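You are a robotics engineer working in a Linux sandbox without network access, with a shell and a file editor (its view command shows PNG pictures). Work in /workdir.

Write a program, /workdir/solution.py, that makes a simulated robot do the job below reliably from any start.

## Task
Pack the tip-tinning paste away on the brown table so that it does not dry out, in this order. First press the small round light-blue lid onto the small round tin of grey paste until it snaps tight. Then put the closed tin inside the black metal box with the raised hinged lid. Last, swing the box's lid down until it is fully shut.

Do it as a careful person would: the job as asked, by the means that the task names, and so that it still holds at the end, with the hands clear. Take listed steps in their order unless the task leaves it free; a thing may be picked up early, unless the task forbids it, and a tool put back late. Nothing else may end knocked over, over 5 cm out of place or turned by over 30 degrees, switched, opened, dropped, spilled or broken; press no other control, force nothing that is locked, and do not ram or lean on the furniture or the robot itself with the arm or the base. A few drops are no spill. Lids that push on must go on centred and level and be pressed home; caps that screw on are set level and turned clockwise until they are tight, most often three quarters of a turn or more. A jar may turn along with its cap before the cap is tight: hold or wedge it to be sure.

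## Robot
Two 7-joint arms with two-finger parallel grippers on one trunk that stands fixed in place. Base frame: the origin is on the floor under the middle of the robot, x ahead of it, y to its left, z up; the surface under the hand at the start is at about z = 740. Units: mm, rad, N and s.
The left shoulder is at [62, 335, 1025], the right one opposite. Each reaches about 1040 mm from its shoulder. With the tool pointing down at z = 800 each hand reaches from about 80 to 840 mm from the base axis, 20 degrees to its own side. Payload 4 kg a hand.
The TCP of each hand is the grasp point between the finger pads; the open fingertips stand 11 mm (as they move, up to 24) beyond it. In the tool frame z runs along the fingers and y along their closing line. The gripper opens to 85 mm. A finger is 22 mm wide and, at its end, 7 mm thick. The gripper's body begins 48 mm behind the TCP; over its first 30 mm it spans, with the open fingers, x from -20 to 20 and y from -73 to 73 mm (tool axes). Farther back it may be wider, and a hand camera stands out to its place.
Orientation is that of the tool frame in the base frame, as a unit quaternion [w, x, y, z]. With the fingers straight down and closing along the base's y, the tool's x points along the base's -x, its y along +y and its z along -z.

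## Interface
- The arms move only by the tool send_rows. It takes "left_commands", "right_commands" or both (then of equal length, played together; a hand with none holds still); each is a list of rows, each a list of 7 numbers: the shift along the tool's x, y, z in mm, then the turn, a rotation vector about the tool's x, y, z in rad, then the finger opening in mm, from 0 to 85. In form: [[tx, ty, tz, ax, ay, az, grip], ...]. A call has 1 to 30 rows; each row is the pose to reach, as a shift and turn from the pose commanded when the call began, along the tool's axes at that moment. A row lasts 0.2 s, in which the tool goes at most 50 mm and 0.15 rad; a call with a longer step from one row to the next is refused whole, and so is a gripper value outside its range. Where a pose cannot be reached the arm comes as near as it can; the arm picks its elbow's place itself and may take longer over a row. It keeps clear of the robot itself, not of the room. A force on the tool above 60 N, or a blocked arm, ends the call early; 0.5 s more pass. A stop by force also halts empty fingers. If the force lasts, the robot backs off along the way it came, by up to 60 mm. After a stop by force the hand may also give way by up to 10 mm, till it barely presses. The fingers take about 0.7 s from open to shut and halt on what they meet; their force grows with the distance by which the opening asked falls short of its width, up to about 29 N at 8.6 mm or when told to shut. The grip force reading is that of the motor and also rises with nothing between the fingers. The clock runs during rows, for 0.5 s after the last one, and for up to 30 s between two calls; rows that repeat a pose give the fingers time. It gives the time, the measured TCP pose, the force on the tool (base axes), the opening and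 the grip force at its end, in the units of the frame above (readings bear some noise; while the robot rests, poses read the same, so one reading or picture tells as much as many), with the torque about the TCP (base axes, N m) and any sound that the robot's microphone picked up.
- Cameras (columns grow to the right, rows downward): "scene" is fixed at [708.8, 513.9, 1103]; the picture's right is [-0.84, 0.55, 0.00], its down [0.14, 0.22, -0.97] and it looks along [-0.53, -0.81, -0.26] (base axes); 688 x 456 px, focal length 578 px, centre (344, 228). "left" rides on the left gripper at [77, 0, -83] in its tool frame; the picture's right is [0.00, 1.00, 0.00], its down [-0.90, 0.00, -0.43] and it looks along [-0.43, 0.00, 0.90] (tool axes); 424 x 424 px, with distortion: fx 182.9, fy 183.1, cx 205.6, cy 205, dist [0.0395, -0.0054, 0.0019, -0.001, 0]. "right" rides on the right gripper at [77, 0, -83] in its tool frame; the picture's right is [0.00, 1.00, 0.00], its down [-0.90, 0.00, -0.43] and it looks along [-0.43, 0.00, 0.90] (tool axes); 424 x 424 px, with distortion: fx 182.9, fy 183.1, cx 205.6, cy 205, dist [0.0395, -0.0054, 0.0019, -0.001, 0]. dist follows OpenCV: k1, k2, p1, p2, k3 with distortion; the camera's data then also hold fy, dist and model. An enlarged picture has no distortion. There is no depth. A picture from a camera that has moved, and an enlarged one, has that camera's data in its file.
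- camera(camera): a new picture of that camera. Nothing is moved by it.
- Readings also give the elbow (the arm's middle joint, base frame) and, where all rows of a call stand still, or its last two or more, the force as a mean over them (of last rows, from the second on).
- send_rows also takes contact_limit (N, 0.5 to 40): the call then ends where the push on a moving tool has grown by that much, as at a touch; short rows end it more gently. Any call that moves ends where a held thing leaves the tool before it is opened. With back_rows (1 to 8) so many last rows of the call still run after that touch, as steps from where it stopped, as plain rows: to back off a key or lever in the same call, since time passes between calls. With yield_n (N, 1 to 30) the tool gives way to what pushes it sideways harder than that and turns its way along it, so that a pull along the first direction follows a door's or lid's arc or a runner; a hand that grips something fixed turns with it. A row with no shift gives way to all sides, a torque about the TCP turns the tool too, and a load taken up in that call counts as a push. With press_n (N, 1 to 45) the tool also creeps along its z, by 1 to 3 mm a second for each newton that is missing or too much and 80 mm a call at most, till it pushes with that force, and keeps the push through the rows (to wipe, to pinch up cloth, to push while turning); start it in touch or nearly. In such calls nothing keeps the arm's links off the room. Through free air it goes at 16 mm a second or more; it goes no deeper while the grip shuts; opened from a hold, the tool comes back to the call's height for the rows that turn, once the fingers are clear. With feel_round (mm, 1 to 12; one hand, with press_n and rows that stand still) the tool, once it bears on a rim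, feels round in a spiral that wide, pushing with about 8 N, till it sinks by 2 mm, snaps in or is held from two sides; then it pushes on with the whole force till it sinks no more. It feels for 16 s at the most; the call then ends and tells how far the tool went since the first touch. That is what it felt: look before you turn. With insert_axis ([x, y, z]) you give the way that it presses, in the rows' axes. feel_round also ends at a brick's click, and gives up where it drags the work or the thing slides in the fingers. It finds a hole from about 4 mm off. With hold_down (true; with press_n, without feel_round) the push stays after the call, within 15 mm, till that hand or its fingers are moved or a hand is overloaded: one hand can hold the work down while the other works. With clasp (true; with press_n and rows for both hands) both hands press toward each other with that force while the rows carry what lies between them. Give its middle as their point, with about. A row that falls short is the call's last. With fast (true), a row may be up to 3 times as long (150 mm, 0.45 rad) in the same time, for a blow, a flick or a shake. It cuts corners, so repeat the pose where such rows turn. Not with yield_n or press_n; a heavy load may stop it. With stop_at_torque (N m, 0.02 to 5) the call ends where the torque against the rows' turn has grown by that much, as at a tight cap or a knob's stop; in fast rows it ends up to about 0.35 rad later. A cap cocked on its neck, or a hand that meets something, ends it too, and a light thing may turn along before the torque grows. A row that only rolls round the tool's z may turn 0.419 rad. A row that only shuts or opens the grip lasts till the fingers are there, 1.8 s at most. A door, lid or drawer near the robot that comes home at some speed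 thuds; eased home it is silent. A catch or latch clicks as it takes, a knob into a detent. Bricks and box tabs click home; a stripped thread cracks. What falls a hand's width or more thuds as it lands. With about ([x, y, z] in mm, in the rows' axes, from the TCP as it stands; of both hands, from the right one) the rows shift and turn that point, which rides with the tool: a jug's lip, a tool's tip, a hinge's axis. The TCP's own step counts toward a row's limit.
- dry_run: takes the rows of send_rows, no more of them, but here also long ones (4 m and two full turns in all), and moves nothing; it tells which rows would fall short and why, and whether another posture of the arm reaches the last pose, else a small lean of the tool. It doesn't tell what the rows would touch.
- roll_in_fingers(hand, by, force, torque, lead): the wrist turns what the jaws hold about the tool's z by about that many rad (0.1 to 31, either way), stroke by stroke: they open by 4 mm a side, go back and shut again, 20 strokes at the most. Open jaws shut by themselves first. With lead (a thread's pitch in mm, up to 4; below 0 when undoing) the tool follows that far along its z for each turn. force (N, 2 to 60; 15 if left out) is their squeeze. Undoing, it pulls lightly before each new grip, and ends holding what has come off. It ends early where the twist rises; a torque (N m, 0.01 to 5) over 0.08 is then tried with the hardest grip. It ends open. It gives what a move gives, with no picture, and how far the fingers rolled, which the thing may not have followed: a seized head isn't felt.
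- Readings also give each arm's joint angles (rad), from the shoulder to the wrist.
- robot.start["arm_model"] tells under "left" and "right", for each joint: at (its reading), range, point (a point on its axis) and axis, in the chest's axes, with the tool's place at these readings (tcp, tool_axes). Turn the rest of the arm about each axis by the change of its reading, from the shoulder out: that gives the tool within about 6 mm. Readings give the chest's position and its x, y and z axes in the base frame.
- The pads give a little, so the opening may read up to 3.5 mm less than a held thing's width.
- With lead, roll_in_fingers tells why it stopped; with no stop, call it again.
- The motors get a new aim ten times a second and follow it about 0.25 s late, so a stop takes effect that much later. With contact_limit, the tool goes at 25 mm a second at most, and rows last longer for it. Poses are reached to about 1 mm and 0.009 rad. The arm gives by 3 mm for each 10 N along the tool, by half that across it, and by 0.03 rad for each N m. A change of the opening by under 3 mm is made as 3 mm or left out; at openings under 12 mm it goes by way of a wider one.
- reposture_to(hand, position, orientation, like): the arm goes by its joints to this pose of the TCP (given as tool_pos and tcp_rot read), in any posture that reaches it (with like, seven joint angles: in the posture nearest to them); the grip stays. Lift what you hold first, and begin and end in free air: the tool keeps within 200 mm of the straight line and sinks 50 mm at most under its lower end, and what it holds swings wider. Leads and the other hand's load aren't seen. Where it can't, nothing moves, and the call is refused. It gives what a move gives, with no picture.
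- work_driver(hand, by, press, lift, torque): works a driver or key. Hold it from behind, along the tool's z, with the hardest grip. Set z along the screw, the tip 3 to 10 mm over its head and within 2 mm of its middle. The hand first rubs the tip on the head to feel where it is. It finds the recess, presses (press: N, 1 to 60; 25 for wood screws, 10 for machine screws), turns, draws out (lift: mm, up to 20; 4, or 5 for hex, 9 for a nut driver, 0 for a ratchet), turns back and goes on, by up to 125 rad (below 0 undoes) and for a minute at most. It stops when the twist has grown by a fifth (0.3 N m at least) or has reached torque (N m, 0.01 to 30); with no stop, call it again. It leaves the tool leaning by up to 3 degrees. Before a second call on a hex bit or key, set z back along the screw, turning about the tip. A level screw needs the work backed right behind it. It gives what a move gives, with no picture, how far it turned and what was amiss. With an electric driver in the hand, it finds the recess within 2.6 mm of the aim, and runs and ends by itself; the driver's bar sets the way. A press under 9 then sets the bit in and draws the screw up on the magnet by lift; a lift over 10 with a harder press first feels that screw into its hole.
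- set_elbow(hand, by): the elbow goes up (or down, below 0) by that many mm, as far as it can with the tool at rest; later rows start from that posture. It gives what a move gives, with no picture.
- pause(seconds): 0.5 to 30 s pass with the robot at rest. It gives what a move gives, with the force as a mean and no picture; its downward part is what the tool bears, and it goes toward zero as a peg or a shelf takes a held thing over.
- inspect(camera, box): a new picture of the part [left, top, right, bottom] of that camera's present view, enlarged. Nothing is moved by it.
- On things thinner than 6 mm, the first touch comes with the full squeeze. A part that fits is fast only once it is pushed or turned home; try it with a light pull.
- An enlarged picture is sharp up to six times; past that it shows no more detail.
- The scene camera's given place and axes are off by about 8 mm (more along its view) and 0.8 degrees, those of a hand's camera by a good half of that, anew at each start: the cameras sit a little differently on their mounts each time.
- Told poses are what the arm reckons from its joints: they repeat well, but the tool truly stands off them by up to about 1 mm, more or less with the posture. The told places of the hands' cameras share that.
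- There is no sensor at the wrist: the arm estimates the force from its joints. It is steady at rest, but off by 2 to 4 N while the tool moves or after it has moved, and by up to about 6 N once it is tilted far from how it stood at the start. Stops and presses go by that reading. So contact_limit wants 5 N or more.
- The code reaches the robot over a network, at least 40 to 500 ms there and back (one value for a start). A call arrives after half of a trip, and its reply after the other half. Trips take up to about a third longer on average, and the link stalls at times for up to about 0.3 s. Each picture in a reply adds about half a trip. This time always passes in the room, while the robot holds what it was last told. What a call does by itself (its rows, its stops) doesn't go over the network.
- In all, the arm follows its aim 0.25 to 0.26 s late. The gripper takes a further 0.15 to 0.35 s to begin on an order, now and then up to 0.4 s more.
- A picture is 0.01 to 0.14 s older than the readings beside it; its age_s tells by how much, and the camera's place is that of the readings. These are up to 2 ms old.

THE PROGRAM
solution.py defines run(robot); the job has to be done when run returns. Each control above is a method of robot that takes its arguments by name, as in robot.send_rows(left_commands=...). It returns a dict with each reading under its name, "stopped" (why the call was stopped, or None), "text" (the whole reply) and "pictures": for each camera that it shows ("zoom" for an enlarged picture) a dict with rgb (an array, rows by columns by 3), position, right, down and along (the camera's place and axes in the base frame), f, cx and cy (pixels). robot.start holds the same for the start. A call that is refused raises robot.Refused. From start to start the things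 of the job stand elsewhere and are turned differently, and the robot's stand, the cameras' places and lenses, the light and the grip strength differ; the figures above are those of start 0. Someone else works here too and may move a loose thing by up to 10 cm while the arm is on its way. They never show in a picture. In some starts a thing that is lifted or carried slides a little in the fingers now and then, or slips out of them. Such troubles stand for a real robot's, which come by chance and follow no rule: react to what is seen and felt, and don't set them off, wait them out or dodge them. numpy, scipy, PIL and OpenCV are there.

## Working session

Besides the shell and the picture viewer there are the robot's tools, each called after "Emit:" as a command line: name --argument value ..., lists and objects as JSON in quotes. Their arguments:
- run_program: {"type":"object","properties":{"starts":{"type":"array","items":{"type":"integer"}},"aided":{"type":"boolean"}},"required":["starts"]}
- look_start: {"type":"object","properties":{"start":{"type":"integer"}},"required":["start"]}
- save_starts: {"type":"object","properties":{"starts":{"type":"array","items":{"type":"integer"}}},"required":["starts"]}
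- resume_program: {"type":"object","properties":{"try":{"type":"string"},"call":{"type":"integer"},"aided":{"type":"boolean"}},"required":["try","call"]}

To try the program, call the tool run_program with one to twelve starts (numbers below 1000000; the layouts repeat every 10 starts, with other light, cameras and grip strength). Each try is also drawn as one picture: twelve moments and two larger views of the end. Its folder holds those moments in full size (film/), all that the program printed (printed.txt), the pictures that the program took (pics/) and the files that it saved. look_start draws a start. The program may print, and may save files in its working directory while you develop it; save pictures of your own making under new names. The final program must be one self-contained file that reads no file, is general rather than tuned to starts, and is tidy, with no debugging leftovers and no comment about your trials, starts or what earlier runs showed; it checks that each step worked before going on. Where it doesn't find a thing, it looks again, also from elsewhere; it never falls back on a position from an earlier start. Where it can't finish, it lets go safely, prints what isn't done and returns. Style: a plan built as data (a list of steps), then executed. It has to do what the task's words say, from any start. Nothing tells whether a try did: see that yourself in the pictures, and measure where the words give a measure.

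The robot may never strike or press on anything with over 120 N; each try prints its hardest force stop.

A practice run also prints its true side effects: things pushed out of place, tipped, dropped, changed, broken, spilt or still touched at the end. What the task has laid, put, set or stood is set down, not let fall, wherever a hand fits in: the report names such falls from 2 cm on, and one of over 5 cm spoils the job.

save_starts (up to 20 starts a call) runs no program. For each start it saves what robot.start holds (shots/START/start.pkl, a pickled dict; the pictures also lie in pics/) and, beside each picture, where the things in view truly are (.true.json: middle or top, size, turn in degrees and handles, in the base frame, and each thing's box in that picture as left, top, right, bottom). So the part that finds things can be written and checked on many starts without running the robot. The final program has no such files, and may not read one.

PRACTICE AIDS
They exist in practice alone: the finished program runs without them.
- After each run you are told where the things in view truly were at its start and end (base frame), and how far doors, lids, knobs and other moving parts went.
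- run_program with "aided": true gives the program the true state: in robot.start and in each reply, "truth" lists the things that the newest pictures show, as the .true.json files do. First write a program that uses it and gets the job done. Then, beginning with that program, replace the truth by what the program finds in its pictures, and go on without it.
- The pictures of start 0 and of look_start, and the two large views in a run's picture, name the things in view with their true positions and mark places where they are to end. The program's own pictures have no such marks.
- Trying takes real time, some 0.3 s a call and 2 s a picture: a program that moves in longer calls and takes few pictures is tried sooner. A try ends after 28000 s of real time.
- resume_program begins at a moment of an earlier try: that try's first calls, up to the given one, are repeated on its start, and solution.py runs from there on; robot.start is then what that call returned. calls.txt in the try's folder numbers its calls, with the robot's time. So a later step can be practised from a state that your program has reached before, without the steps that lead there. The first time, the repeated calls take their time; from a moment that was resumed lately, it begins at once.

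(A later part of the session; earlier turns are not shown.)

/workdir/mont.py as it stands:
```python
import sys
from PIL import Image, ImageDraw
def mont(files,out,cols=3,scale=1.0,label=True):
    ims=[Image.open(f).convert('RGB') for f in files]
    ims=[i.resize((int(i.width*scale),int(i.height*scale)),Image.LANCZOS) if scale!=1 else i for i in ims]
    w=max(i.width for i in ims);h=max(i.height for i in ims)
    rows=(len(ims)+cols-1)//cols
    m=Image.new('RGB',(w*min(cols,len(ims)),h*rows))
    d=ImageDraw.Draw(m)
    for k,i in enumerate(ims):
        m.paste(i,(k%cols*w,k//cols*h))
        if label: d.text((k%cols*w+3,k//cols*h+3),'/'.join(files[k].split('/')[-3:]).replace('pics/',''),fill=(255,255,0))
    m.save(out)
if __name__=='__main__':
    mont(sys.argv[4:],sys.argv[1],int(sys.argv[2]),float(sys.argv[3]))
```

Emit:
run_program --starts '[1,2,3,8]' --aided true

```text
start 1: the program crashed; ended at 29 s after 22 calls; force stops 0; side effects: paste tin/cap is still touched; picture: runs/005_start1/film.png
truly, at the start (base frame, mm): tip tinner tin middle [413.0, -179.0, 745.0], turned 61.0 degrees; stencil tin middle [460.0, -21.0, 761.0], turned -132.0 degrees; stencil tin lid middle [505.0, -61.0, 831.0], turned to 100.0 degrees (shut 0.0, open 110.0); phone mainboard middle [635.0, -366.0, 746.0], turned -89.0 degrees; board tray middle [665.0, -365.0, 747.0], turned -88.0 degrees; tip tinner lid middle [480.0, 100.0, 743.0], turned -90.0 degrees; phone mainboard middle [700.0, -364.0, 746.0], turned -86.0 degrees; microfibre cloth middle [703.0, -152.0, 743.0], its own corners [[605.0, -59.0, 743.0], [609.0, -245.0, 743.0], [795.0, -242.0, 743.0], [791.0, -57.0, 743.0]], 100% lying open; cotton swab middle [688.0, 229.0, 742.0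], turned -138.0 degrees
truly, at the end (base frame, mm): tip tinner tin middle [413.0, -179.0, 745.0], turned 61.0 degrees; stencil tin middle [460.0, -21.0, 761.0], turned -132.0 degrees; stencil tin lid middle [505.0, -61.0, 831.0], turned to 100.0 degrees (shut 0.0, open 110.0); tip tinner lid middle [472.0, 100.0, 765.0], turned -77.0 degrees; cotton swab middle [688.0, 229.0, 742.0], turned -138.0 degrees; cotton swab middle [726.0, 168.0, 742.0], turned -96.0 degrees; flat precision screwdriver middle [756.0, -6.0, 746.0], turned 14.0 degrees; microfibre cloth middle [703.0, -152.0, 743.0], its own corners [[605.0, -59.0, 743.0], [609.0, -245.0, 743.0], [795.0, -242.0, 743.0], [791.0, -57.0, 743.0]], 100% lying open; toothbrush middle [830.0, 200.0, 748.0], turned -82.0 degrees; mobile phone middle [760.0, 370.0, 746.0], turned -78.0 degrees; higher capacity phone battery middle [638.0, 470.0, 742.0], turned -121.0 degrees
truly, parts that move: stencil tin lid turns from 0 (shut) to 110 (open) degrees: 100 at the start, 100 to 100 on the way, 100 at the end
'hardest press of base, trunk or arm so far', 'stops so far']
         r t=18.7 p=[480.4, 100.8, 775.2] yaw=250 F=[-0.3, -0.1, 0.4] w=50.4 g=0.1 q7=2.857 el=[463.1, -213.0, 1062.1] heard=None stop= ['hardest press of base, trunk or arm so far', 'stops so far']
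touch    r t=21.7 p=[480.3, 99.7, 760.6] yaw=250 F=[-1.1, -0.6, 0.3] w=50.4 g=0.0 q7=2.843 el=[464.2, -214.0, 1051.9] heard=None stop=stopped in row 11 (right hand): the force on the tool changed by as much as was asked; the commanded pose now lies on the row's line, as far along as  ['hardest press of base, trunk or arm so far', 'stops so far', 'stopped in row 11 (right hand)']
         r t=22.8 p=[480.1, 99.8, 763.9] yaw=250 F=[-0.9, -0.2, 0.5] w=50.4 g=0.1 q7=2.84 el=[464.1, -215.1, 1054.9] heard=None stop= ['hardest press of base, trunk or arm so far', 'stops so far']
grip     r t=25.1 p=[480.3, 99.9, 765.4] yaw=250 F=[-0.6, -1.1, 2.2] w=34.3 g=28.5 q7=2.84 el=[464.0, -214.8, 1056.0] heard=None stop= ['hardest press of base, trunk or arm so far', 'stops so far']
lift     r t=27.1 p=[479.9, 100.0, 787.2] yaw=250 F=[-0.9, 0.5, -0.5] w=34.3 g=29.0 q7=2.854 el=[461.0, -212.1, 1070.9] heard=None stop= ['hardest press of base, trunk or arm so far', 'stops so far']
route [[450.0, 100.0, 788.0, 5.2], [350.0, 0.0, 788.0, 5.5], [330.0, -40.0, 788.0, 5.5], [375.1, -175.7, 788.0, 6.2]] 0.3370529400000001
carry    r t=28.8 p=[472.1, 99.5, 787.0] yaw=263 F=[0.7, -1.8, 1.0] w=34.3 g=28.7 q7=3.061 el=[462.9, -211.0, 1043.2] heard=None stop= ['hardest press of base, trunk or arm so far', 'stops so far']
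Traceback (most recent call last):
  File "solution.py", line 314, in run
    r=carry(arm,poses[cost.argmin(),1])
  File "solution.py", line 303, in carry
    return arm.move(*route,step=20,tag='carry')
           ~~~~~~~~^^^^^^^^^^^^^^^^^^^^^^^^^^^^
  File "solution.py", line 234, in move
    r=s.send(rows,tag,**k); s.pose
  File "solution.py", line 238, in send
    r=s.job.robot.send_rows(**{s.hand+'_commands':rows},**k); s.job.now.update(r); h=s.hand
Refused: row 1 steps farther than a row can; nothing moved

start 2: the program ran to its end; ended at 111 s after 80 calls; force stops 0; side effects: none; picture: runs/005_start2/film.png
truly, at the start (base frame, mm): tip tinner tin middle [341.0, 73.0, 745.0], turned -79.0 degrees; stencil tin middle [373.0, -258.0, 761.0], turned 138.0 degrees; stencil tin lid middle [332.0, -303.0, 831.0], turned to 100.0 degrees (shut 0.0, open 110.0); tip tinner lid middle [480.0, 100.0, 743.0], turned -90.0 degrees; phone mainboard middle [635.0, -366.0, 746.0], turned -89.0 degrees; board tray middle [665.0, -365.0, 747.0], turned -88.0 degrees; phone mainboard middle [700.0, -364.0, 746.0], turned -86.0 degrees
truly, at the end (base frame, mm): stencil tin middle [373.0, -258.0, 761.0], turned 138.0 degrees; stencil tin lid middle [374.0, -257.0, 783.0], turned to -0.0 degrees (shut 0.0, open 110.0); tip tinner lid middle [380.0, -250.0, 754.0], turned -91.0 degrees; phone mainboard middle [635.0, -366.0, 746.0], turned -89.0 degrees; board tray middle [665.0, -365.0, 747.0], turned -88.0 degrees; microfibre cloth middle [703.0, -152.0, 743.0], its own corners [[605.0, -59.0, 743.0], [609.0, -245.0, 743.0], [795.0, -242.0, 743.0], [791.0, -56.0, 743.0]], 100% lying open
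truly, parts that move: stencil tin lid turns from 0 (shut) to 110 (open) degrees: 100 at the start, -0 to 100 on the way, -0 at the end
 [378.0, -251.0, 809.0], 'size': [36.0, 35.0, 6.0], 'yaw': -91.0, 'tilt': 1, 'foot_top_z': [806.0, 812.0]} {'name': 'tip tinner tin', 'centre': [378.0, -251.0, 804.0], 'size': [31.0, 31.0, 10.0], 'yaw': -80.0, 'tilt': 1, 'foot_top_z': [799.0, 809.0]}
         r t=86.5 p=[379.6, -250.9, 779.3] yaw=370 F=[-2.9, -1.8, -0.8] w=35.3 g=34.4 q7=0.649 el=[253.0, -188.2, 1371.0] heard=None stop= 
set      r t=88.8 p=[379.8, -250.0, 769.2] yaw=370 F=[-3.2, 0.5, -0.3] w=35.3 g=34.0 q7=0.693 el=[266.0, -192.9, 1365.2] heard=None stop=stopped in row 8 (right hand): the force on the tool changed by as much as was asked; the commanded pose now lies on the row's line, as far along as t ['stopped in row 8 (right hand)']
open     r t=90.2 p=[379.9, -250.0, 769.2] yaw=370 F=[-3.1, 0.5, -0.8] w=44.8 g=0.0 q7=0.693 el=[266.0, -192.9, 1365.2] heard=None stop= 
         r t=92.6 p=[379.4, -250.5, 950.1] yaw=370 F=[-4.0, 0.3, 0.3] w=44.8 g=0.2 q7=0.187 el=[117.0, -252.1, 1434.1] heard=None stop= 
   MOVED tip tinner tin [378.0, -251.0, 804.0] [380.0, -250.0, 749.0] 0
   MOVED tip tinner lid [378.0, -251.0, 809.0] [380.0, -250.0, 754.0] 0
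         r t=94.7 p=[308.4, -327.7, 949.9] yaw=370 F=[-3.1, -0.2, 0.0] w=0.0 g=26.7 q7=0.105 el=[54.1, -354.1, 1445.0] heard=None stop= 
         r t=96.6 p=[309.2, -328.1, 890.6] yaw=370 F=[-1.0, 0.2, 0.6] w=0.0 g=26.3 q7=0.449 el=[113.2, -274.9, 1439.0] heard=None stop= 
swing    r t=101.3 p=[387.3, -242.2, 828.3] yaw=370 F=[-3.2, -1.5, -1.5] w=0.0 g=27.2 q7=0.529 el=[208.0, -179.9, 1388.9] heard=None stop= 
swing    r t=102.3 p=[388.4, -242.3, 821.1] yaw=370 F=[-1.0, 0.8, 1.8] w=0.0 g=26.5 q7=0.555 el=[214.9, -179.1, 1385.9] heard=None stop= 
touch    r t=104.8 p=[390.9, -238.3, 812.0] yaw=370 F=[-3.4, -1.1, 3.2] w=0.0 g=24.2 q7=0.578 el=[225.1, -178.2, 1381.0] heard=None stop=stopped in row 8 (right hand): the force on the tool changed by as much as was asked; the commanded pose now lies on the row's line, as far along as t ['stopped in row 8 (right hand)']
press6   r t=106.7 p=[391.1, -238.1, 810.6] yaw=370 F=[-2.2, -1.0, 4.3] w=0.0 g=23.4 q7=0.581 el=[225.8, -178.0, 1379.9] heard=None stop= 
press9   r t=108.8 p=[391.0, -238.2, 808.6] yaw=370 F=[-4.1, 0.1, 11.0] w=0.0 g=24.0 q7=0.586 el=[227.8, -178.0, 1379.1] heard=click stop= 
         r t=110.4 p=[390.7, -238.5, 946.6] yaw=370 F=[-1.2, 1.3, -0.5] w=0.0 g=26.6 q7=0.236 el=[128.0, -230.1, 1428.1] heard=None stop= 
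   MOVED stencil tin lid [332.0, -303.0, 831.0] [374.0, -257.0, 783.0] None

start 3: the program ran to its end; ended at 133 s after 88 calls; force stops 0; side effects: none; picture: runs/005_start3/film.png
truly, at the start (base frame, mm): tip tinner tin middle [413.0, 98.0, 745.0], turned -115.0 degrees; stencil tin middle [513.0, 25.0, 761.0], turned -172.0 degrees; stencil tin lid middle [521.0, -35.0, 831.0], turned to 100.0 degrees (shut 0.0, open 110.0); tip tinner lid middle [480.0, 150.0, 743.0], turned -90.0 degrees; cotton swab middle [688.0, 280.0, 742.0], turned -138.0 degrees; cotton swab middle [726.0, 218.0, 742.0], turned -96.0 degrees; microfibre cloth middle [703.0, -102.0, 743.0], its own corners [[605.0, -9.0, 743.0], [609.0, -195.0, 743.0], [795.0, -192.0, 743.0], [791.0, -6.0, 743.0]], 100% lying open; cotton swab middle [761.0, 250.0, 742.0], turned -66.0 degrees; higher capacity phone battery middle [638.0, 520.0, 742.0], turned -121.0 degrees; phone mainboard middle [635.0, -316.0, 746.0], turned -89.0 degrees; mobile phone middle [760.0, 420.0, 746.0], turned -78.0 degrees; cross precision screwdriver middle [771.0, 90.0, 746.0], turned -6.0 degrees; board tray middle [665.0, -315.0, 747.0], turned -88.0 degrees; flat precision screwdriver middle [756.0, 44.0, 746.0], turned 14.0 degrees
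truly, at the end (base frame, mm): stencil tin middle [441.0, 0.0, 761.0], turned -155.0 degrees; stencil tin lid middle [441.0, 1.0, 783.0], turned to -0.0 degrees (shut 0.0, open 110.0); tip tinner lid middle [437.0, 10.0, 754.0], turned -71.0 degrees; microfibre cloth middle [703.0, -102.0, 743.0], its own corners [[605.0, -9.0, 743.0], [609.0, -195.0, 743.0], [795.0, -192.0, 743.0], [791.0, -6.0, 743.0]], 100% lying open; flat precision screwdriver middle [756.0, 44.0, 746.0], turned 14.0 degrees; cross precision screwdriver middle [771.0, 90.0, 746.0], turned -6.0 degrees; cotton swab middle [761.0, 250.0, 742.0], turned -66.0 degrees; phone mainboard middle [635.0, -316.0, 746.0], turned -89.0 degrees
truly, parts that move: stencil tin lid turns from 0 (shut) to 110 (open) degrees: 100 at the start, -0 to 100.4 on the way, -0 at the end
0 q7=-1.501 el=[179.0, 142.1, 1382.2] heard=None stop= 
   MOVED tip tinner tin [437.0, 10.0, 805.0] [437.0, 10.0, 749.0] 0
   MOVED tip tinner lid [437.0, 10.0, 810.0] [437.0, 10.0, 754.0] 0
         l t=101.3 p=[480.3, -85.4, 949.0] yaw=420 F=[-0.3, -0.3, -0.7] w=0.0 g=17.6 q7=-1.606 el=[223.1, 83.0, 1324.1] heard=None stop= 
         l t=103.3 p=[480.6, -85.3, 890.5] yaw=420 F=[0.8, -0.3, -0.6] w=0.0 g=17.1 q7=-1.583 el=[232.0, 72.1, 1310.1] heard=None stop= 
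swing    l t=108.2 p=[432.4, 20.3, 828.4] yaw=420 F=[0.5, -0.8, 0.0] w=0.0 g=17.7 q7=-1.393 el=[213.0, 106.0, 1346.0] heard=None stop= 
swing    l t=109.3 p=[431.7, 20.9, 821.5] yaw=420 F=[0.2, -0.2, -0.5] w=0.0 g=17.7 q7=-1.395 el=[215.0, 103.0, 1343.8] heard=None stop= 
touch    l t=112.1 p=[429.6, 24.9, 809.6] yaw=420 F=[-0.2, -0.4, 0.2] w=0.0 g=17.6 q7=-1.375 el=[219.0, 102.1, 1341.0] heard=click stop=stopped in row 10 (left hand): the force on the tool changed by as much as was asked; the commanded pose now lies on the row's line, as far along as t ['stopped in row 10 (left hand)']
press6   l t=114.2 p=[429.9, 24.7, 809.4] yaw=420 F=[-1.6, 0.2, 7.1] w=0.0 g=17.0 q7=-1.372 el=[218.9, 103.1, 1341.0] heard=None stop= 
press9   l t=116.2 p=[430.0, 24.7, 809.4] yaw=420 F=[-2.0, 0.6, 9.0] w=0.0 g=17.1 q7=-1.372 el=[220.1, 103.2, 1340.8] heard=None stop= 
press12  l t=118.3 p=[430.0, 24.7, 809.3] yaw=420 F=[-3.1, 1.4, 13.1] w=0.0 g=17.3 q7=-1.372 el=[220.1, 103.2, 1340.8] heard=None stop= 
press16  l t=120.4 p=[430.0, 24.6, 809.3] yaw=420 F=[-3.5, 1.8, 15.1] w=0.0 g=17.2 q7=-1.372 el=[220.1, 103.2, 1340.8] heard=None stop= 
press20  l t=122.5 p=[430.1, 24.6, 809.2] yaw=420 F=[-4.9, 3.0, 21.1] w=0.0 g=17.0 q7=-1.37 el=[220.1, 103.2, 1340.8] heard=None stop= 
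press25  l t=124.5 p=[430.1, 24.6, 809.2] yaw=420 F=[-5.8, 3.8, 24.9] w=0.0 g=17.0 q7=-1.37 el=[220.1, 103.2, 1340.8] heard=None stop= 
press30  l t=126.6 p=[430.2, 24.6, 809.1] yaw=420 F=[-7.4, 4.9, 30.9] w=0.0 g=17.5 q7=-1.37 el=[220.1, 103.2, 1340.8] heard=None stop= 
press37  l t=128.7 p=[430.3, 24.5, 809.1] yaw=420 F=[-8.6, 6.0, 36.8] w=0.0 g=17.8 q7=-1.368 el=[220.1, 103.2, 1340.8] heard=None stop= 
press45  l t=130.8 p=[430.4, 24.5, 809.0] yaw=420 F=[-10.5, 7.6, 44.7] w=0.0 g=16.9 q7=-1.368 el=[221.0, 102.9, 1341.1] heard=None stop= 
         l t=132.6 p=[430.8, 24.7, 927.8] yaw=420 F=[-0.7, -0.3, -0.5] w=0.0 g=17.6 q7=-1.471 el=[181.0, 143.0, 1381.8] heard=None stop= 
   MOVED stencil tin lid [466.0, -54.0, 831.0] [441.0, 1.0, 783.0] None

start 8: the program crashed; ended at 78 s after 60 calls; force stops 0; side effects: paste tin/cap is still touched; picture: runs/005_start8/film.png
truly, at the start (base frame, mm): tip tinner tin middle [442.0, 232.0, 745.0], turned 106.0 degrees; stencil tin middle [637.0, 62.0, 761.0], turned 132.0 degrees; stencil tin lid middle [592.0, 22.0, 831.0], turned to 100.0 degrees (shut 0.0, open 110.0); tip tinner lid middle [530.0, 100.0, 743.0], turned -90.0 degrees; cotton swab middle [738.0, 229.0, 742.0], turned -138.0 degrees; microfibre cloth middle [753.0, -152.0, 743.0], its own corners [[655.0, -59.0, 743.0], [659.0, -245.0, 743.0], [845.0, -242.0, 743.0], [841.0, -57.0, 743.0]], 100% lying open; higher capacity phone battery middle [688.0, 470.0, 742.0], turned -121.0 degrees
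truly, at the end (base frame, mm): tip tinner tin middle [444.0, 232.0, 806.0], turned 106.0 degrees; stencil tin middle [637.0, 62.0, 761.0], turned 132.0 degrees; stencil tin lid middle [592.0, 22.0, 831.0], turned to 100.0 degrees (shut 0.0, open 110.0); tip tinner lid middle [444.0, 232.0, 811.0], turned -70.0 degrees
truly, parts that move: stencil tin lid turns from 0 (shut) to 110 (open) degrees: 100 at the start, 100 to 100 on the way, 100 at the end
9] w=50.2 g=0.1 q7=2.019 el=[338.0, 384.7, 1336.1] heard=None stop= 
         l t=52.9 p=[442.0, 232.8, 924.2] yaw=190 F=[1.3, -0.2, 1.6] w=50.2 g=0.1 q7=2.269 el=[239.1, 409.0, 1396.8] heard=None stop= 
park     r t=55.0 p=[329.0, -430.5, 1099.9] yaw=180 F=[0.6, 0.1, 0.2] w=85.1 g=0.1 q7=2.599 el=[67.8, -594.1, 1352.0] heard=None stop= 
yaw 365.0 clear 17.565275588522468
boxlook  l t=60.4 p=[617.1, 90.2, 950.5] yaw=341 F=[0.2, 1.8, 1.3] w=50.2 g=0.0 q7=-0.136 el=[345.1, 233.9, 1319.9] heard=None stop= 
boxlook  l t=61.7 p=[644.7, 68.6, 950.0] yaw=365 F=[-0.3, 1.6, 2.8] w=50.2 g=0.0 q7=-0.522 el=[363.2, 207.9, 1290.1] heard=None stop= 
yaw 365.0 clear 131.0549842880358
over     l t=65.0 p=[442.4, 232.4, 929.5] yaw=365 F=[0.1, 1.2, 2.2] w=50.2 g=0.1 q7=-0.361 el=[196.9, 307.9, 1422.0] heard=None stop= 
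yaw 365.0 clear 131.0549842880358
down     l t=67.9 p=[443.9, 231.7, 805.3] yaw=365 F=[-0.7, 0.6, 1.2] w=50.2 g=0.0 q7=-0.38 el=[283.1, 286.0, 1379.0] heard=None stop= 
         l t=70.0 p=[442.9, 231.9, 774.9] yaw=365 F=[-0.7, 0.2, 1.6] w=50.2 g=0.1 q7=-0.382 el=[307.1, 282.0, 1362.0] heard=None stop= 
touch    l t=72.8 p=[442.9, 231.8, 760.9] yaw=365 F=[0.8, 0.6, 3.3] w=50.2 g=0.1 q7=-0.391 el=[316.0, 277.0, 1354.9] heard=None stop=stopped in row 10 (left hand): the force on the tool changed by as much as was asked; the commanded pose now lies on the row's line, as far along as t ['stopped in row 10 (left hand)']
         l t=73.8 p=[442.7, 232.0, 764.0] yaw=365 F=[0.4, 0.8, 0.9] w=50.2 g=0.0 q7=-0.384 el=[313.1, 278.0, 1357.0] heard=None stop= 
grip     l t=75.5 p=[442.8, 232.0, 763.8] yaw=365 F=[0.6, 0.9, 1.0] w=34.6 g=23.9 q7=-0.386 el=[313.1, 277.0, 1357.1] heard=None stop= 
lift     l t=78.1 p=[443.2, 232.5, 825.3] yaw=365 F=[0.3, 0.5, 1.8] w=34.6 g=24.2 q7=-0.36 el=[267.9, 294.9, 1389.0] heard=None stop= 
route None 0.23371929999999996
Traceback (most recent call last):
  File "solution.py", line 338, in run
    r=carry(arm,[P[0],P[1],825,ybox]); shot('overbox_full',arm); zoom('held_lid',arm,C(LID)); print(T[LID],T[TIN])
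  File "solution.py", line 303, in carry
    return arm.move(*route,step=20,tag='carry')
           ~~~~~~~~^^^^^^^^^^^^^^^^^^^^^^^^^^^^
TypeError: <run_path>.Arm.move() argument after * must be an iterable, not NoneType
```

```bash
cd /workdir; cut -c1-260 runs/005_start1/printed.txt | head -24; echo; cut -c1-200 runs/005_start3/printed.txt | head -62; ls runs/005_start3
```

```text
park     l t=4.8 p=[363.5, 332.4, 1100.6] yaw=179 F=[0.2, -0.8, 2.0] w=85.1 g=0.0 q7=2.543 el=[105.2, 514.1, 1401.1] heard=None stop=stopped in row 6 (left hand): the arm was blocked; the commanded pose is now the measured one ['the left upper arm leant on som
yaw 250.00000000000003 clear 36.70806457661186
over     r t=8.8 p=[478.5, 99.6, 928.7] yaw=250 F=[1.1, -0.5, -0.3] w=50.4 g=0.0 q7=3.054 el=[403.1, -205.1, 1234.1] heard=None stop= ['hardest press of base, trunk or arm so far', 'stops so far']
cal      r t=11.6 p=[478.6, 99.6, 929.5] yaw=259 F=[-0.1, 0.0, -0.3] w=50.4 g=0.1 q7=3.061 el=[444.9, -189.9, 1119.9] heard=None stop= ['hardest press of base, trunk or arm so far', 'stops so far']
cal      r t=13.7 p=[478.8, 98.3, 929.2] yaw=259 F=[-0.4, 0.0, 0.5] w=50.4 g=0.0 q7=3.058 el=[445.8, -188.1, 1113.9] heard=None stop= ['hardest press of base, trunk or arm so far', 'stops so far']
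yaw 250.00000000000003 clear 36.70806457661186
down     r t=16.4 p=[479.8, 100.2, 804.6] yaw=250 F=[0.5, -0.4, 0.7] w=50.4 g=0.1 q7=2.862 el=[460.8, -211.9, 1076.9] heard=None stop= ['hardest press of base, trunk or arm so far', 'stops so far']
         r t=18.7 p=[480.4, 100.8, 775.2] yaw=250 F=[-0.3, -0.1, 0.4] w=50.4 g=0.1 q7=2.857 el=[463.1, -213.0, 1062.1] heard=None stop= ['hardest press of base, trunk or arm so far', 'stops so far']
touch    r t=21.7 p=[480.3, 99.7, 760.6] yaw=250 F=[-1.1, -0.6, 0.3] w=50.4 g=0.0 q7=2.843 el=[464.2, -214.0, 1051.9] heard=None stop=stopped in row 11 (right hand): the force on the tool changed by as much as was asked; the commanded pose now lies on the row'
         r t=22.8 p=[480.1, 99.8, 763.9] yaw=250 F=[-0.9, -0.2, 0.5] w=50.4 g=0.1 q7=2.84 el=[464.1, -215.1, 1054.9] heard=None stop= ['hardest press of base, trunk or arm so far', 'stops so far']
grip     r t=25.1 p=[480.3, 99.9, 765.4] yaw=250 F=[-0.6, -1.1, 2.2] w=34.3 g=28.5 q7=2.84 el=[464.0, -214.8, 1056.0] heard=None stop= ['hardest press of base, trunk or arm so far', 'stops so far']
lift     r t=27.1 p=[479.9, 100.0, 787.2] yaw=250 F=[-0.9, 0.5, -0.5] w=34.3 g=29.0 q7=2.854 el=[461.0, -212.1, 1070.9] heard=None stop= ['hardest press of base, trunk or arm so far', 'stops so far']
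route [[450.0, 100.0, 788.0, 5.2], [350.0, 0.0, 788.0, 5.5], [330.0, -40.0, 788.0, 5.5], [375.1, -175.7, 788.0, 6.2]] 0.3370529400000001
carry    r t=28.8 p=[472.1, 99.5, 787.0] yaw=263 F=[0.7, -1.8, 1.0] w=34.3 g=28.7 q7=3.061 el=[462.9, -211.0, 1043.2] heard=None stop= ['hardest press of base, trunk or arm so far', 'stops so far']
Traceback (most recent call last):
  File "solution.py", line 314, in run
    r=carry(arm,poses[cost.argmin(),1])
  File "solution.py", line 303, in carry
    return arm.move(*route,step=20,tag='carry')
           ~~~~~~~~^^^^^^^^^^^^^^^^^^^^^^^^^^^^

park     r t=5.4 p=[331.1, -429.7, 1100.1] yaw=180 F=[-0.1, -2.1, 0.3] w=85.3 g=0.0 q7=2.601 el=[69.0, -592.9, 1353.1] heard=None stop= 
yaw 220.0 clear 30.516687246431665
over     l t=8.4 p=[479.4, 149.9, 929.5] yaw=220 F=[-0.8, -0.3, -0.7] w=50.3 g=0.0 q7=1.852 el=[258.1, 305.9, 1394.9] heard=None stop= 
cal      l t=12.8 p=[480.7, 150.1, 930.5] yaw=311 F=[-0.4, 0.5, -0.5] w=50.3 g=0.1 q7=0.449 el=[233.8, 263.0, 1402.1] heard=None stop= 
cal      l t=16.6 p=[479.9, 149.7, 929.8] yaw=266 F=[-0.4, 0.0, -1.1] w=50.3 g=0.0 q7=1.15 el=[242.8, 282.1, 1401.0] heard=None stop= 
yaw 220.0 clear 30.516687246431665
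down     l t=20.8 p=[479.3, 150.5, 804.8] yaw=220 F=[-0.2, -0.6, -1.9] w=50.3 g=0.0 q7=1.765 el=[321.9, 286.1, 1351.1] heard=None stop= 
         l t=23.2 p=[480.4, 149.5, 775.3] yaw=220 F=[0.9, 0.4, -0.8] w=50.3 g=0.0 q7=1.761 el=[338.1, 274.0, 1336.1] heard=None stop= 
touch    l t=26.1 p=[480.3, 150.0, 761.3] yaw=220 F=[0.6, 0.7, -0.1] w=50.3 g=0.1 q7=1.749 el=[345.2, 270.1, 1329.0] heard=None stop=stopped in row 10 (left hand): the force on the tool changed by as 
         l t=27.2 p=[479.8, 149.9, 765.0] yaw=220 F=[0.0, 0.0, -1.3] w=50.3 g=0.2 q7=1.747 el=[343.2, 270.1, 1329.9] heard=None stop= 
grip     l t=29.2 p=[480.0, 150.0, 765.9] yaw=220 F=[0.2, -1.0, 1.7] w=34.3 g=27.0 q7=1.747 el=[343.1, 270.0, 1330.9] heard=None stop= 
lift     l t=31.3 p=[479.9, 150.3, 787.3] yaw=220 F=[0.6, -0.1, -0.2] w=34.3 g=26.9 q7=1.766 el=[332.1, 279.0, 1342.0] heard=None stop= 
route [[396.9, 132.4, 788.0, 5.1]] 0.0009729699999999619
carry    l t=34.2 p=[396.9, 132.2, 787.6] yaw=295 F=[-0.1, 0.3, -1.0] w=34.3 g=27.0 q7=0.674 el=[263.0, 207.0, 1372.1] heard=None stop= 
   MOVED tip tinner lid [479.0, 151.0, 743.0] [397.0, 133.0, 765.0] 0
         l t=35.8 p=[396.9, 132.2, 787.9] yaw=295 F=[-0.2, 0.6, -1.5] w=34.3 g=26.8 q7=0.667 el=[263.0, 207.0, 1372.1] heard=None stop= 
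         l t=38.8 p=[387.1, 152.7, 788.4] yaw=295 F=[-0.2, -0.1, -0.5] w=34.3 g=26.6 q7=0.696 el=[260.0, 218.0, 1378.1] heard=None stop= 
   MOVED tip tinner lid [397.0, 133.0, 765.0] [387.0, 153.0, 766.0] 0
         l t=40.6 p=[381.2, 168.0, 788.4] yaw=295 F=[0.9, 0.0, -0.2] w=34.3 g=26.3 q7=0.747 el=[256.9, 224.1, 1381.0] heard=None stop= 
   MOVED tip tinner lid [387.0, 153.0, 766.0] [381.0, 169.0, 765.0] 0
         l t=43.5 p=[413.3, 98.0, 780.1] yaw=295 F=[-0.5, 0.5, -0.8] w=34.3 g=27.0 q7=0.634 el=[272.0, 181.9, 1357.2] heard=None stop= 
   MOVED tip tinner lid [381.0, 169.0, 765.0] [413.0, 99.0, 757.0] 0
err [  0.  -1. -12.] {'name': 'tip tinner lid', 'centre': [413.0, 99.0, 757.0], 'size': [36.0, 35.0, 6.0], 'yaw': -15.0, 'tilt': 0, 'foot_top_z': [754.0, 760.0]}
nest     l t=47.2 p=[412.9, 97.5, 774.2] yaw=295 F=[-0.1, -0.4, 0.4] w=34.3 g=26.5 q7=0.632 el=[275.1, 179.1, 1354.1] heard=None stop=stopped in row 11 (left hand): the force on the tool changed by as
   MOVED tip tinner lid [413.0, 99.0, 757.0] [413.0, 98.0, 751.0] 0
{'name': 'tip tinner lid', 'centre': [413.0, 98.0, 751.0], 'size': [36.0, 35.0, 6.0], 'yaw': -15.0, 'tilt': 0, 'foot_top_z': [748.0, 754.0]} {'name': 'tip tinner tin', 'centre': [413.0, 99.0, 745.0], 
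press8   l t=49.8 p=[413.4, 97.4, 774.0] yaw=295 F=[-1.8, 1.0, 8.5] w=34.3 g=27.1 q7=0.632 el=[276.0, 179.9, 1353.0] heard=None stop= 
press12  l t=51.9 p=[413.5, 97.2, 773.8] yaw=295 F=[-0.7, 1.5, 12.2] w=34.3 g=26.8 q7=0.632 el=[275.2, 180.1, 1354.1] heard=None stop= 
press16  l t=54.0 p=[413.7, 97.0, 773.7] yaw=295 F=[-1.5, 2.2, 16.5] w=34.3 g=26.4 q7=0.63 el=[275.2, 180.1, 1354.1] heard=None stop= 
press20  l t=56.0 p=[413.8, 97.3, 772.8] yaw=295 F=[-3.2, 3.5, 19.3] w=34.3 g=27.3 q7=0.632 el=[277.1, 178.9, 1352.9] heard=snap stop= 
{'name': 'tip tinner lid', 'centre': [414.0, 98.0, 750.0], 'size': [36.0, 35.0, 6.0], 'yaw': -15.0, 'tilt': 0, 'foot_top_z': [747.0, 753.0]} {'name': 'tip tinner tin', 'centre': [414.0, 98.0, 745.0], 
open     l t=58.6 p=[413.9, 97.3, 772.8] yaw=295 F=[0.1, 0.6, -0.9] w=50.0 g=0.1 q7=0.63 el=[275.9, 180.0, 1352.9] heard=None stop= 
         l t=60.8 p=[412.6, 97.9, 920.7] yaw=295 F=[0.8, 0.1, -0.8] w=50.0 g=0.1 q7=0.59 el=[195.1, 236.0, 1411.8] heard=None stop= 
park     r t=63.2 p=[329.0, -430.7, 1100.2] yaw=180 F=[0.3, -0.9, -1.0] w=85.3 g=0.1 q7=2.601 el=[66.8, -594.0, 1351.9] heard=None stop= 
yaw 420.00000000000006 clear 17.946965272408114
boxlook  l t=68.1 p=[512.4, 35.0, 949.5] yaw=420 F=[0.1, -0.1, -1.0] w=50.0 g=0.1 q7=-1.351 el=[230.0, 130.9, 1355.1] heard=None stop= 
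yaw 474.99999999999994 clear 30.378053512812443
over     l t=71.8 p=[413.9, 98.7, 930.1] yaw=475 F=[0.5, 0.3, -0.6] w=50.0 g=0.1 q7=-2.154 el=[142.9, 142.9, 1392.9] heard=None stop= 
yaw 474.99999999999994 clear 30.378053512812443
down     l t=75.0 p=[414.3, 98.3, 804.5] yaw=475 F=[-0.9, 0.3, -1.5] w=50.0 g=0.1 q7=-1.976 el=[201.0, 95.1, 1345.1] heard=None stop= 
   MOVED stencil tin [513.0, 25.0, 761.0] [441.0, 1.0, 761.0] 0
   MOVED stencil tin lid [521.0, -35.0, 831.0] [466.0, -54.0, 831.0] None
         l t=77.5 p=[414.1, 97.6, 775.1] yaw=474 F=[0.2, 0.4, -0.5] w=50.0 g=0.0 q7=-1.922 el=[217.0, 87.0, 1330.0] heard=None stop= 
touch    l t=80.2 p=[414.1, 98.1, 761.6] yaw=475 F=[0.5, 0.2, 0.6] w=50.0 g=0.1 q7=-1.899 el=[228.2, 85.0, 1323.0] heard=None stop=stopped in row 9 (left hand): the force on the tool changed by as muc
         l t=81.3 p=[413.2, 97.1, 765.3] yaw=475 F=[-0.1, 0.0, -0.9] w=50.0 g=0.1 q7=-1.909 el=[223.0, 83.7, 1325.0] heard=None stop= 
grip     l t=83.5 p=[413.4, 97.5, 765.1] yaw=475 F=[-0.2, 0.2, -0.7] w=34.7 g=26.7 q7=-1.909 el=[223.0, 83.7, 1325.0] heard=None stop= 
lift     l t=86.2 p=[413.2, 97.6, 825.3] yaw=475 F=[-0.6, 1.2, -1.3] w=34.7 g=26.9 q7=-2.016 el=[188.0, 102.0, 1354.0] heard=None stop= 
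route [[436.8, 10.1, 825.0, 7.3]] 0.0007874499999999118
carry    l t=88.5 p=[437.1, 9.9, 825.0] yaw=420 F=[-0.1, 0.9, -0.5] w=34.7 g=26.7 q7=-1.4 el=[216.0, 100.0, 1341.0] heard=None stop= 
   MOVED tip tinner tin [414.0, 98.0, 745.0] [437.0, 10.0, 805.0] 0
   MOVED tip tinner lid [414.0, 98.0, 750.0] [437.0, 10.0, 810.0] 0
{'name': 'tip tinner lid', 'centre': [437.0, 10.0, 810.0], 'size': [36.0, 35.0, 6.0], 'yaw': -70.0, 'tilt': 0, 'foot_top_z': [807.0, 813.0]} {'name': 'tip tinner tin', 'centre': [437.0, 10.0, 805.0], 
         l t=91.5 p=[436.7, 10.7, 779.3] yaw=420 F=[0.5, 0.1, -0.5] w=34.7 g=26.7 q7=-1.372 el=[234.8, 84.0, 1318.1] heard=None stop= 
set      l t=94.0 p=[436.6, 9.9, 769.4] yaw=420 F=[-0.1, 0.4, 0.7] w=34.7 g=26.7 q7=-1.358 el=[239.1, 81.0, 1312.9] heard=None stop=stopped in row 8 (left hand): the force on the tool changed by as mu
open     l t=95.5 p=[436.6, 9.9, 769.3] yaw=420 F=[0.1, 0.3, 0.1] w=44.9 g=0.1 q7=-1.358 el=[239.1, 81.0, 1312.9] heard=None stop= 
         l t=98.2 p=[436.9, 10.0, 950.8] yaw=420 F=[0.2, 0.3, -0.8] w=44.9 g=0.0 q7=-1.501 el=[179.0, 142.1, 1382.2] heard=None stop= 
   MOVED tip tinner tin [437.0, 10.0, 805.0] [437.0, 10.0, 749.0] 0
   MOVED tip tinner lid [437.0, 10.0, 810.0] [437.0, 10.0, 754.0] 0
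         l t=101.3 p=[480.3, -85.4, 949.0] yaw=420 F=[-0.3, -0.3, -0.7] w=0.0 g=17.6 q7=-1.606 el=[223.1, 83.0, 1324.1] heard=None stop= 
         l t=103.3 p=[480.6, -85.3, 890.5] yaw=420 F=[0.8, -0.3, -0.6] w=0.0 g=17.1 q7=-1.583 el=[232.0, 72.1, 1310.1] heard=None stop= 
swing    l t=108.2 p=[432.4, 20.3, 828.4] yaw=420 F=[0.5, -0.8, 0.0] w=0.0 g=17.7 q7=-1.393 el=[213.0, 106.0, 1346.0] heard=None stop= 
swing    l t=109.3 p=[431.7, 20.9, 821.5] yaw=420 F=[0.2, -0.2, -0.5] w=0.0 g=17.7 q7=-1.395 el=[215.0, 103.0, 1343.8] heard=None stop= 
calls.txt
data.pkl
film
film.png
pics
printed.txt
solution.py
```

View /workdir/runs/005_start1/film.png

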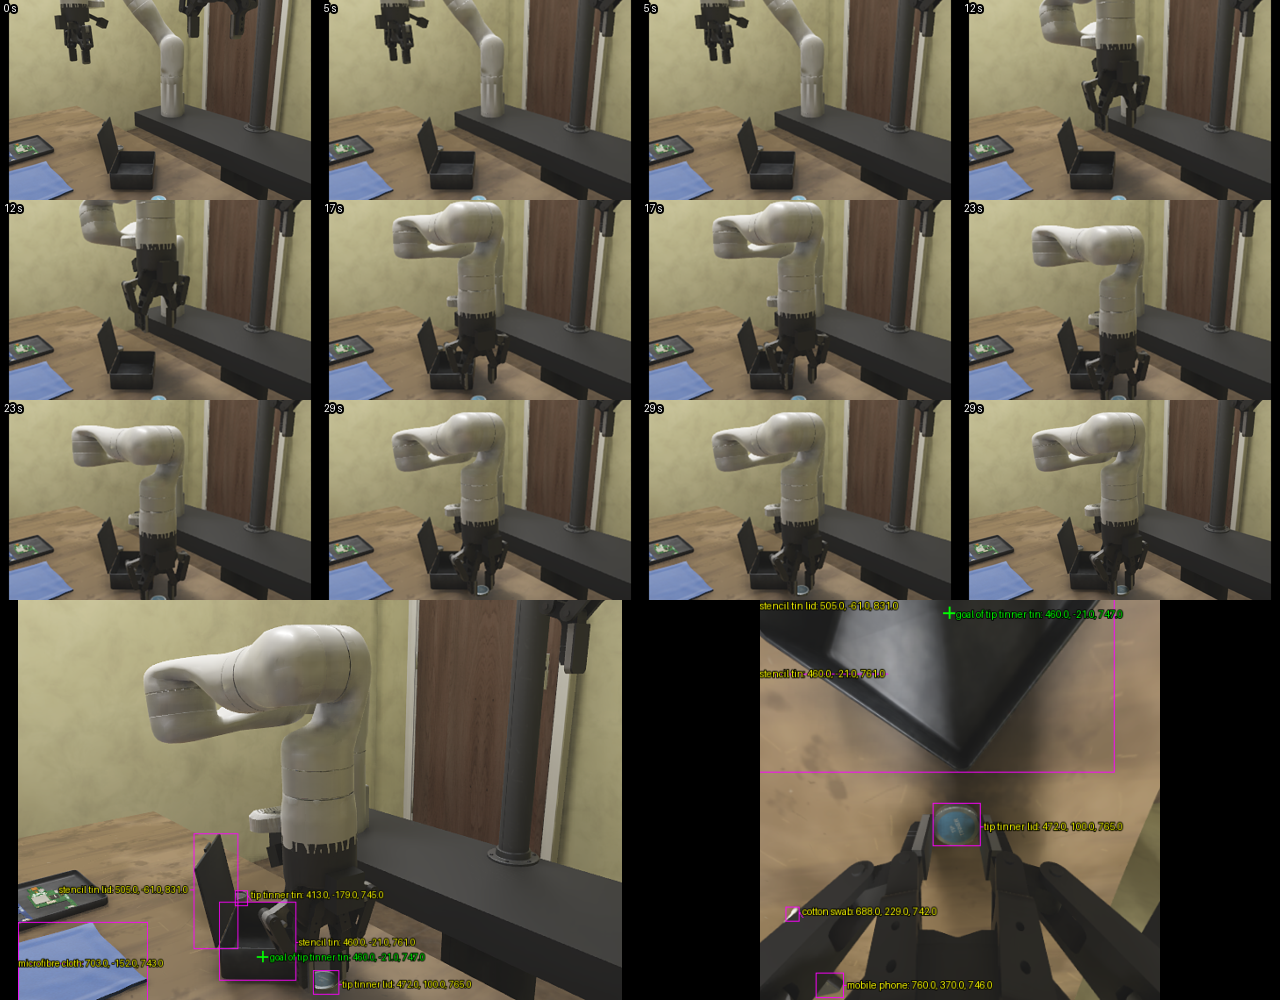

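```bash
cd /workdir; head -1 runs/005_start1/printed.txt; grep -h -E "park" runs/005_start*/printed.txt | cut -c1-220; python3 - <<'E'
import pickle
d=pickle.load(open('runs/005_start1/data.pkl','rb'))
print(d[0]['now'])
for s in range(20):
    d=pickle.load(open(f'shots/{s}/start.pkl','rb')); print(s,d['left_tool_pos'],d['left_elbow'],d['left_joint angles'],'|',d['right_tool_pos'],d['right_elbow'],d['right_joint angles'][6])
E
python3 mont.py v/a.png 2 1 shots/{14,10,2,18}/pics/000_scene.png shots/14/pics/000_left.png shots/8/pics/000_left.png
```

```text
park     l t=4.8 p=[363.5, 332.4, 1100.6] yaw=179 F=[0.2, -0.8, 2.0] w=85.1 g=0.0 q7=2.543 el=[105.2, 514.1, 1401.1] heard=None stop=stopped in row 6 (left hand): the arm was blocked; the commanded pose is now the measured one ['the left upper arm leant on something, up to 68 N', 'hardest press of base, trunk or arm so far', 'stops so far', 'stopped in row 6 (left hand)']
park     l t=4.8 p=[363.5, 332.4, 1100.6] yaw=179 F=[0.2, -0.8, 2.0] w=85.1 g=0.0 q7=2.543 el=[105.2, 514.1, 1401.1] heard=None stop=stopped in row 6 (left hand): the arm was blocked; the commanded pose is now the measur
park     r t=1.4 p=[330.5, -429.6, 1100.1] yaw=180 F=[-2.3, 1.0, 0.0] w=85.0 g=0.1 q7=-2.979 el=[19.0, -386.0, 1440.0] heard=None stop= 
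park     l t=53.8 p=[328.7, 429.0, 1099.8] yaw=180 F=[0.4, -1.0, -0.4] w=50.0 g=0.0 q7=3.042 el=[16.0, 466.0, 1421.0] heard=None stop= 
park     r t=5.4 p=[331.1, -429.7, 1100.1] yaw=180 F=[-0.1, -2.1, 0.3] w=85.3 g=0.0 q7=2.601 el=[69.0, -592.9, 1353.1] heard=None stop= 
park     r t=63.2 p=[329.0, -430.7, 1100.2] yaw=180 F=[0.3, -0.9, -1.0] w=85.3 g=0.1 q7=2.601 el=[66.8, -594.0, 1351.9] heard=None stop= 
park     r t=5.1 p=[331.2, -429.7, 1100.0] yaw=180 F=[0.0, 0.6, 0.1] w=85.1 g=0.0 q7=2.599 el=[70.0, -594.0, 1353.0] heard=None stop= 
park     r t=55.0 p=[329.0, -430.5, 1099.9] yaw=180 F=[0.6, 0.1, 0.2] w=85.1 g=0.1 q7=2.599 el=[67.8, -594.1, 1352.0] heard=None stop= 
{'stopped': 'stopped in row 6 (left hand): the arm was blocked; the commanded pose is now the measured one', 't': 4.8, 'left_tool_pos': [363.5, 332.4, 1100.6], 'left_tcp_rot': [0.008, 0.009, 1.0, 0.008], 'left_ft_force': [0.2, -0.8, 2.0], 'left_moment': [0.01, 0.0, 0.0], 'left_gripper_width': 85.1, 'left_grasp_force': 0.0, 'left_joint angles': [-1.258, 0.482, -1.85, 1.691, 0.483, 1.587, 2.543], 'left_elbow': [105.2, 514.1, 1401.1], 'right_tool_pos': [475.4, -262.3, 1020.5], 'right_tcp_rot': [0.001, 0.001, 1.0, 0.001], 'right_ft_force': [-0.3, -2.2, -0.6], 'right_moment': [0.44, 0.06, 0.12], 'right_gripper_width': 85.1, 'right_grasp_force': 0.0, 'right_joint angles': [-0.623, 0.63, -1.335, 1.567, 0.616, 1.435, 2.388], 'right_elbow': [251.0, -480.0, 1368.0], 'chest position': [0.1, -0.0, 1024.8], 'chest axes': [[1.0, 0.0, 0.0], [0.0, 1.0, 0.0], [0.0, 0.0, 1.0]], "left joints allow a turn about the tool's z of": [1.047, -6.109], 'the left upper arm leant on something, up to 68 N': '', 'hardest press of base, trunk or arm so far': '67 N', 'stops so far': 1, 'stopped in row 6 (left hand)': 'the arm was blocked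; the commanded pose is now the measured one'}
0 [453.0, 78.4, 1041.6] [221.1, 281.9, 1411.1] [0.325, 0.415, -0.374, 1.377, 0.15, 1.375, 2.445] | [448.0, -308.8, 1104.7] [195.0, -495.0, 1388.0] 2.525
1 [420.6, 185.4, 1097.4] [142.9, 329.9, 1437.1] [0.073, 0.202, -0.384, 1.48, 0.077, 1.471, 2.684] | [475.5, -264.3, 1019.6] [251.1, -481.2, 1368.0] 2.389
2 [375.3, -28.6, 1052.0] [164.1, 199.1, 1410.9] [0.934, 0.407, 0.134, 1.323, -0.052, 1.415, 2.34] | [461.3, -401.7, 1099.4] [181.2, -258.9, 1422.0] -2.651
3 [472.6, 267.8, 1043.8] [183.1, 367.0, 1425.9] [-0.244, 0.318, -0.538, 1.534, 0.166, 1.333, 2.834] | [450.2, -92.6, 1060.5] [211.0, -291.0, 1415.8] 2.47
4 [375.2, 21.6, 1121.0] [145.1, 237.0, 1426.1] [0.873, 0.302, 0.15, 1.258, -0.045, 1.583, 2.412] | [399.0, -432.9, 1100.7] [119.9, -290.0, 1439.9] -2.649
5 [376.9, 7.3, 1048.6] [169.0, 235.0, 1420.1] [0.756, 0.351, -0.054, 1.421, 0.019, 1.37, 2.33] | [470.3, -474.6, 1080.7] [215.9, -292.0, 1414.1] -2.498
6 [376.0, -8.5, 1024.3] [175.9, 220.0, 1414.1] [0.791, 0.389, -0.038, 1.442, 0.014, 1.312, 2.311] | [419.6, -498.9, 1068.0] [169.0, -316.1, 1430.9] -2.492
7 [375.6, 22.4, 1017.9] [171.1, 241.9, 1420.8] [0.71, 0.344, -0.082, 1.531, 0.03, 1.267, 2.344] | [447.5, -451.4, 1059.0] [191.2, -276.0, 1421.0] -2.52
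8 [458.4, 292.2, 1058.1] [176.9, 423.0, 1418.0] [-0.616, 0.374, -1.007, 1.541, 0.319, 1.401, 2.728] | [449.7, -95.5, 1038.5] [224.0, -304.9, 1411.2] 2.412
9 [375.2, -33.8, 1108.0] [169.8, 205.0, 1411.1] [0.881, 0.407, 0.044, 1.145, -0.017, 1.59, 2.299] | [479.1, -530.5, 1019.1] [244.9, -335.1, 1403.1] -2.424
10 [533.8, 102.1, 1014.8] [294.0, 299.0, 1372.9] [0.157, 0.604, -0.543, 1.206, 0.302, 1.412, 2.473] | [479.5, -439.8, 1027.0] [226.0, -267.3, 1406.2] -2.524
11 [434.6, 150.7, 1084.6] [183.0, 337.1, 1427.1] [-0.005, 0.307, -0.625, 1.429, 0.178, 1.463, 2.524] | [505.8, -197.7, 1016.0] [259.8, -381.1, 1392.1] 2.522
12 [542.6, -32.2, 1089.2] [316.1, 171.0, 1318.0] [0.574, 0.805, -0.267, 0.524, 0.199, 1.827, 2.431] | [419.8, -441.0, 1073.4] [149.1, -290.0, 1434.0] -2.611
13 [391.6, 239.7, 1122.4] [93.0, 336.1, 1444.0] [-0.017, 0.082, -0.309, 1.532, 0.024, 1.531, 2.852] | [503.1, -205.4, 1044.0] [258.1, -398.9, 1390.1] 2.494
14 [497.7, 513.2, 1015.6] [249.0, 338.0, 1400.8] [-0.007, 0.456, 0.614, 1.436, -0.264, 1.333, -2.505] | [496.0, -446.5, 1061.5] [247.2, -255.2, 1394.0] -2.466
15 [376.0, 0.1, 1104.2] [163.7, 231.8, 1421.1] [0.791, 0.346, -0.021, 1.246, 0.007, 1.548, 2.332] | [443.1, -478.3, 1046.7] [192.1, -301.0, 1422.8] -2.506
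16 [375.4, 24.3, 1023.7] [169.0, 244.1, 1421.9] [0.709, 0.337, -0.084, 1.522, 0.03, 1.285, 2.347] | [513.0, -551.2, 1033.8] [277.9, -347.0, 1385.0] -2.405
17 [539.4, 68.4, 1121.9] [288.9, 249.1, 1368.0] [0.363, 0.621, -0.344, 0.775, 0.204, 1.768, 2.536] | [472.5, -366.1, 1090.8] [185.2, -240.9, 1417.3] -2.712
18 [510.0, 349.8, 1063.8] [205.0, 288.1, 1418.1] [0.326, 0.358, 0.55, 1.401, -0.185, 1.433, -2.922] | [534.1, -95.0, 1017.6] [292.0, -290.1, 1372.9] 2.487
19 [374.1, -39.7, 1025.4] [172.0, 191.2, 1406.0] [0.92, 0.436, 0.089, 1.363, -0.04, 1.344, 2.311] | [430.8, -476.0, 1058.8] [175.0, -302.1, 1428.9] -2.525
```

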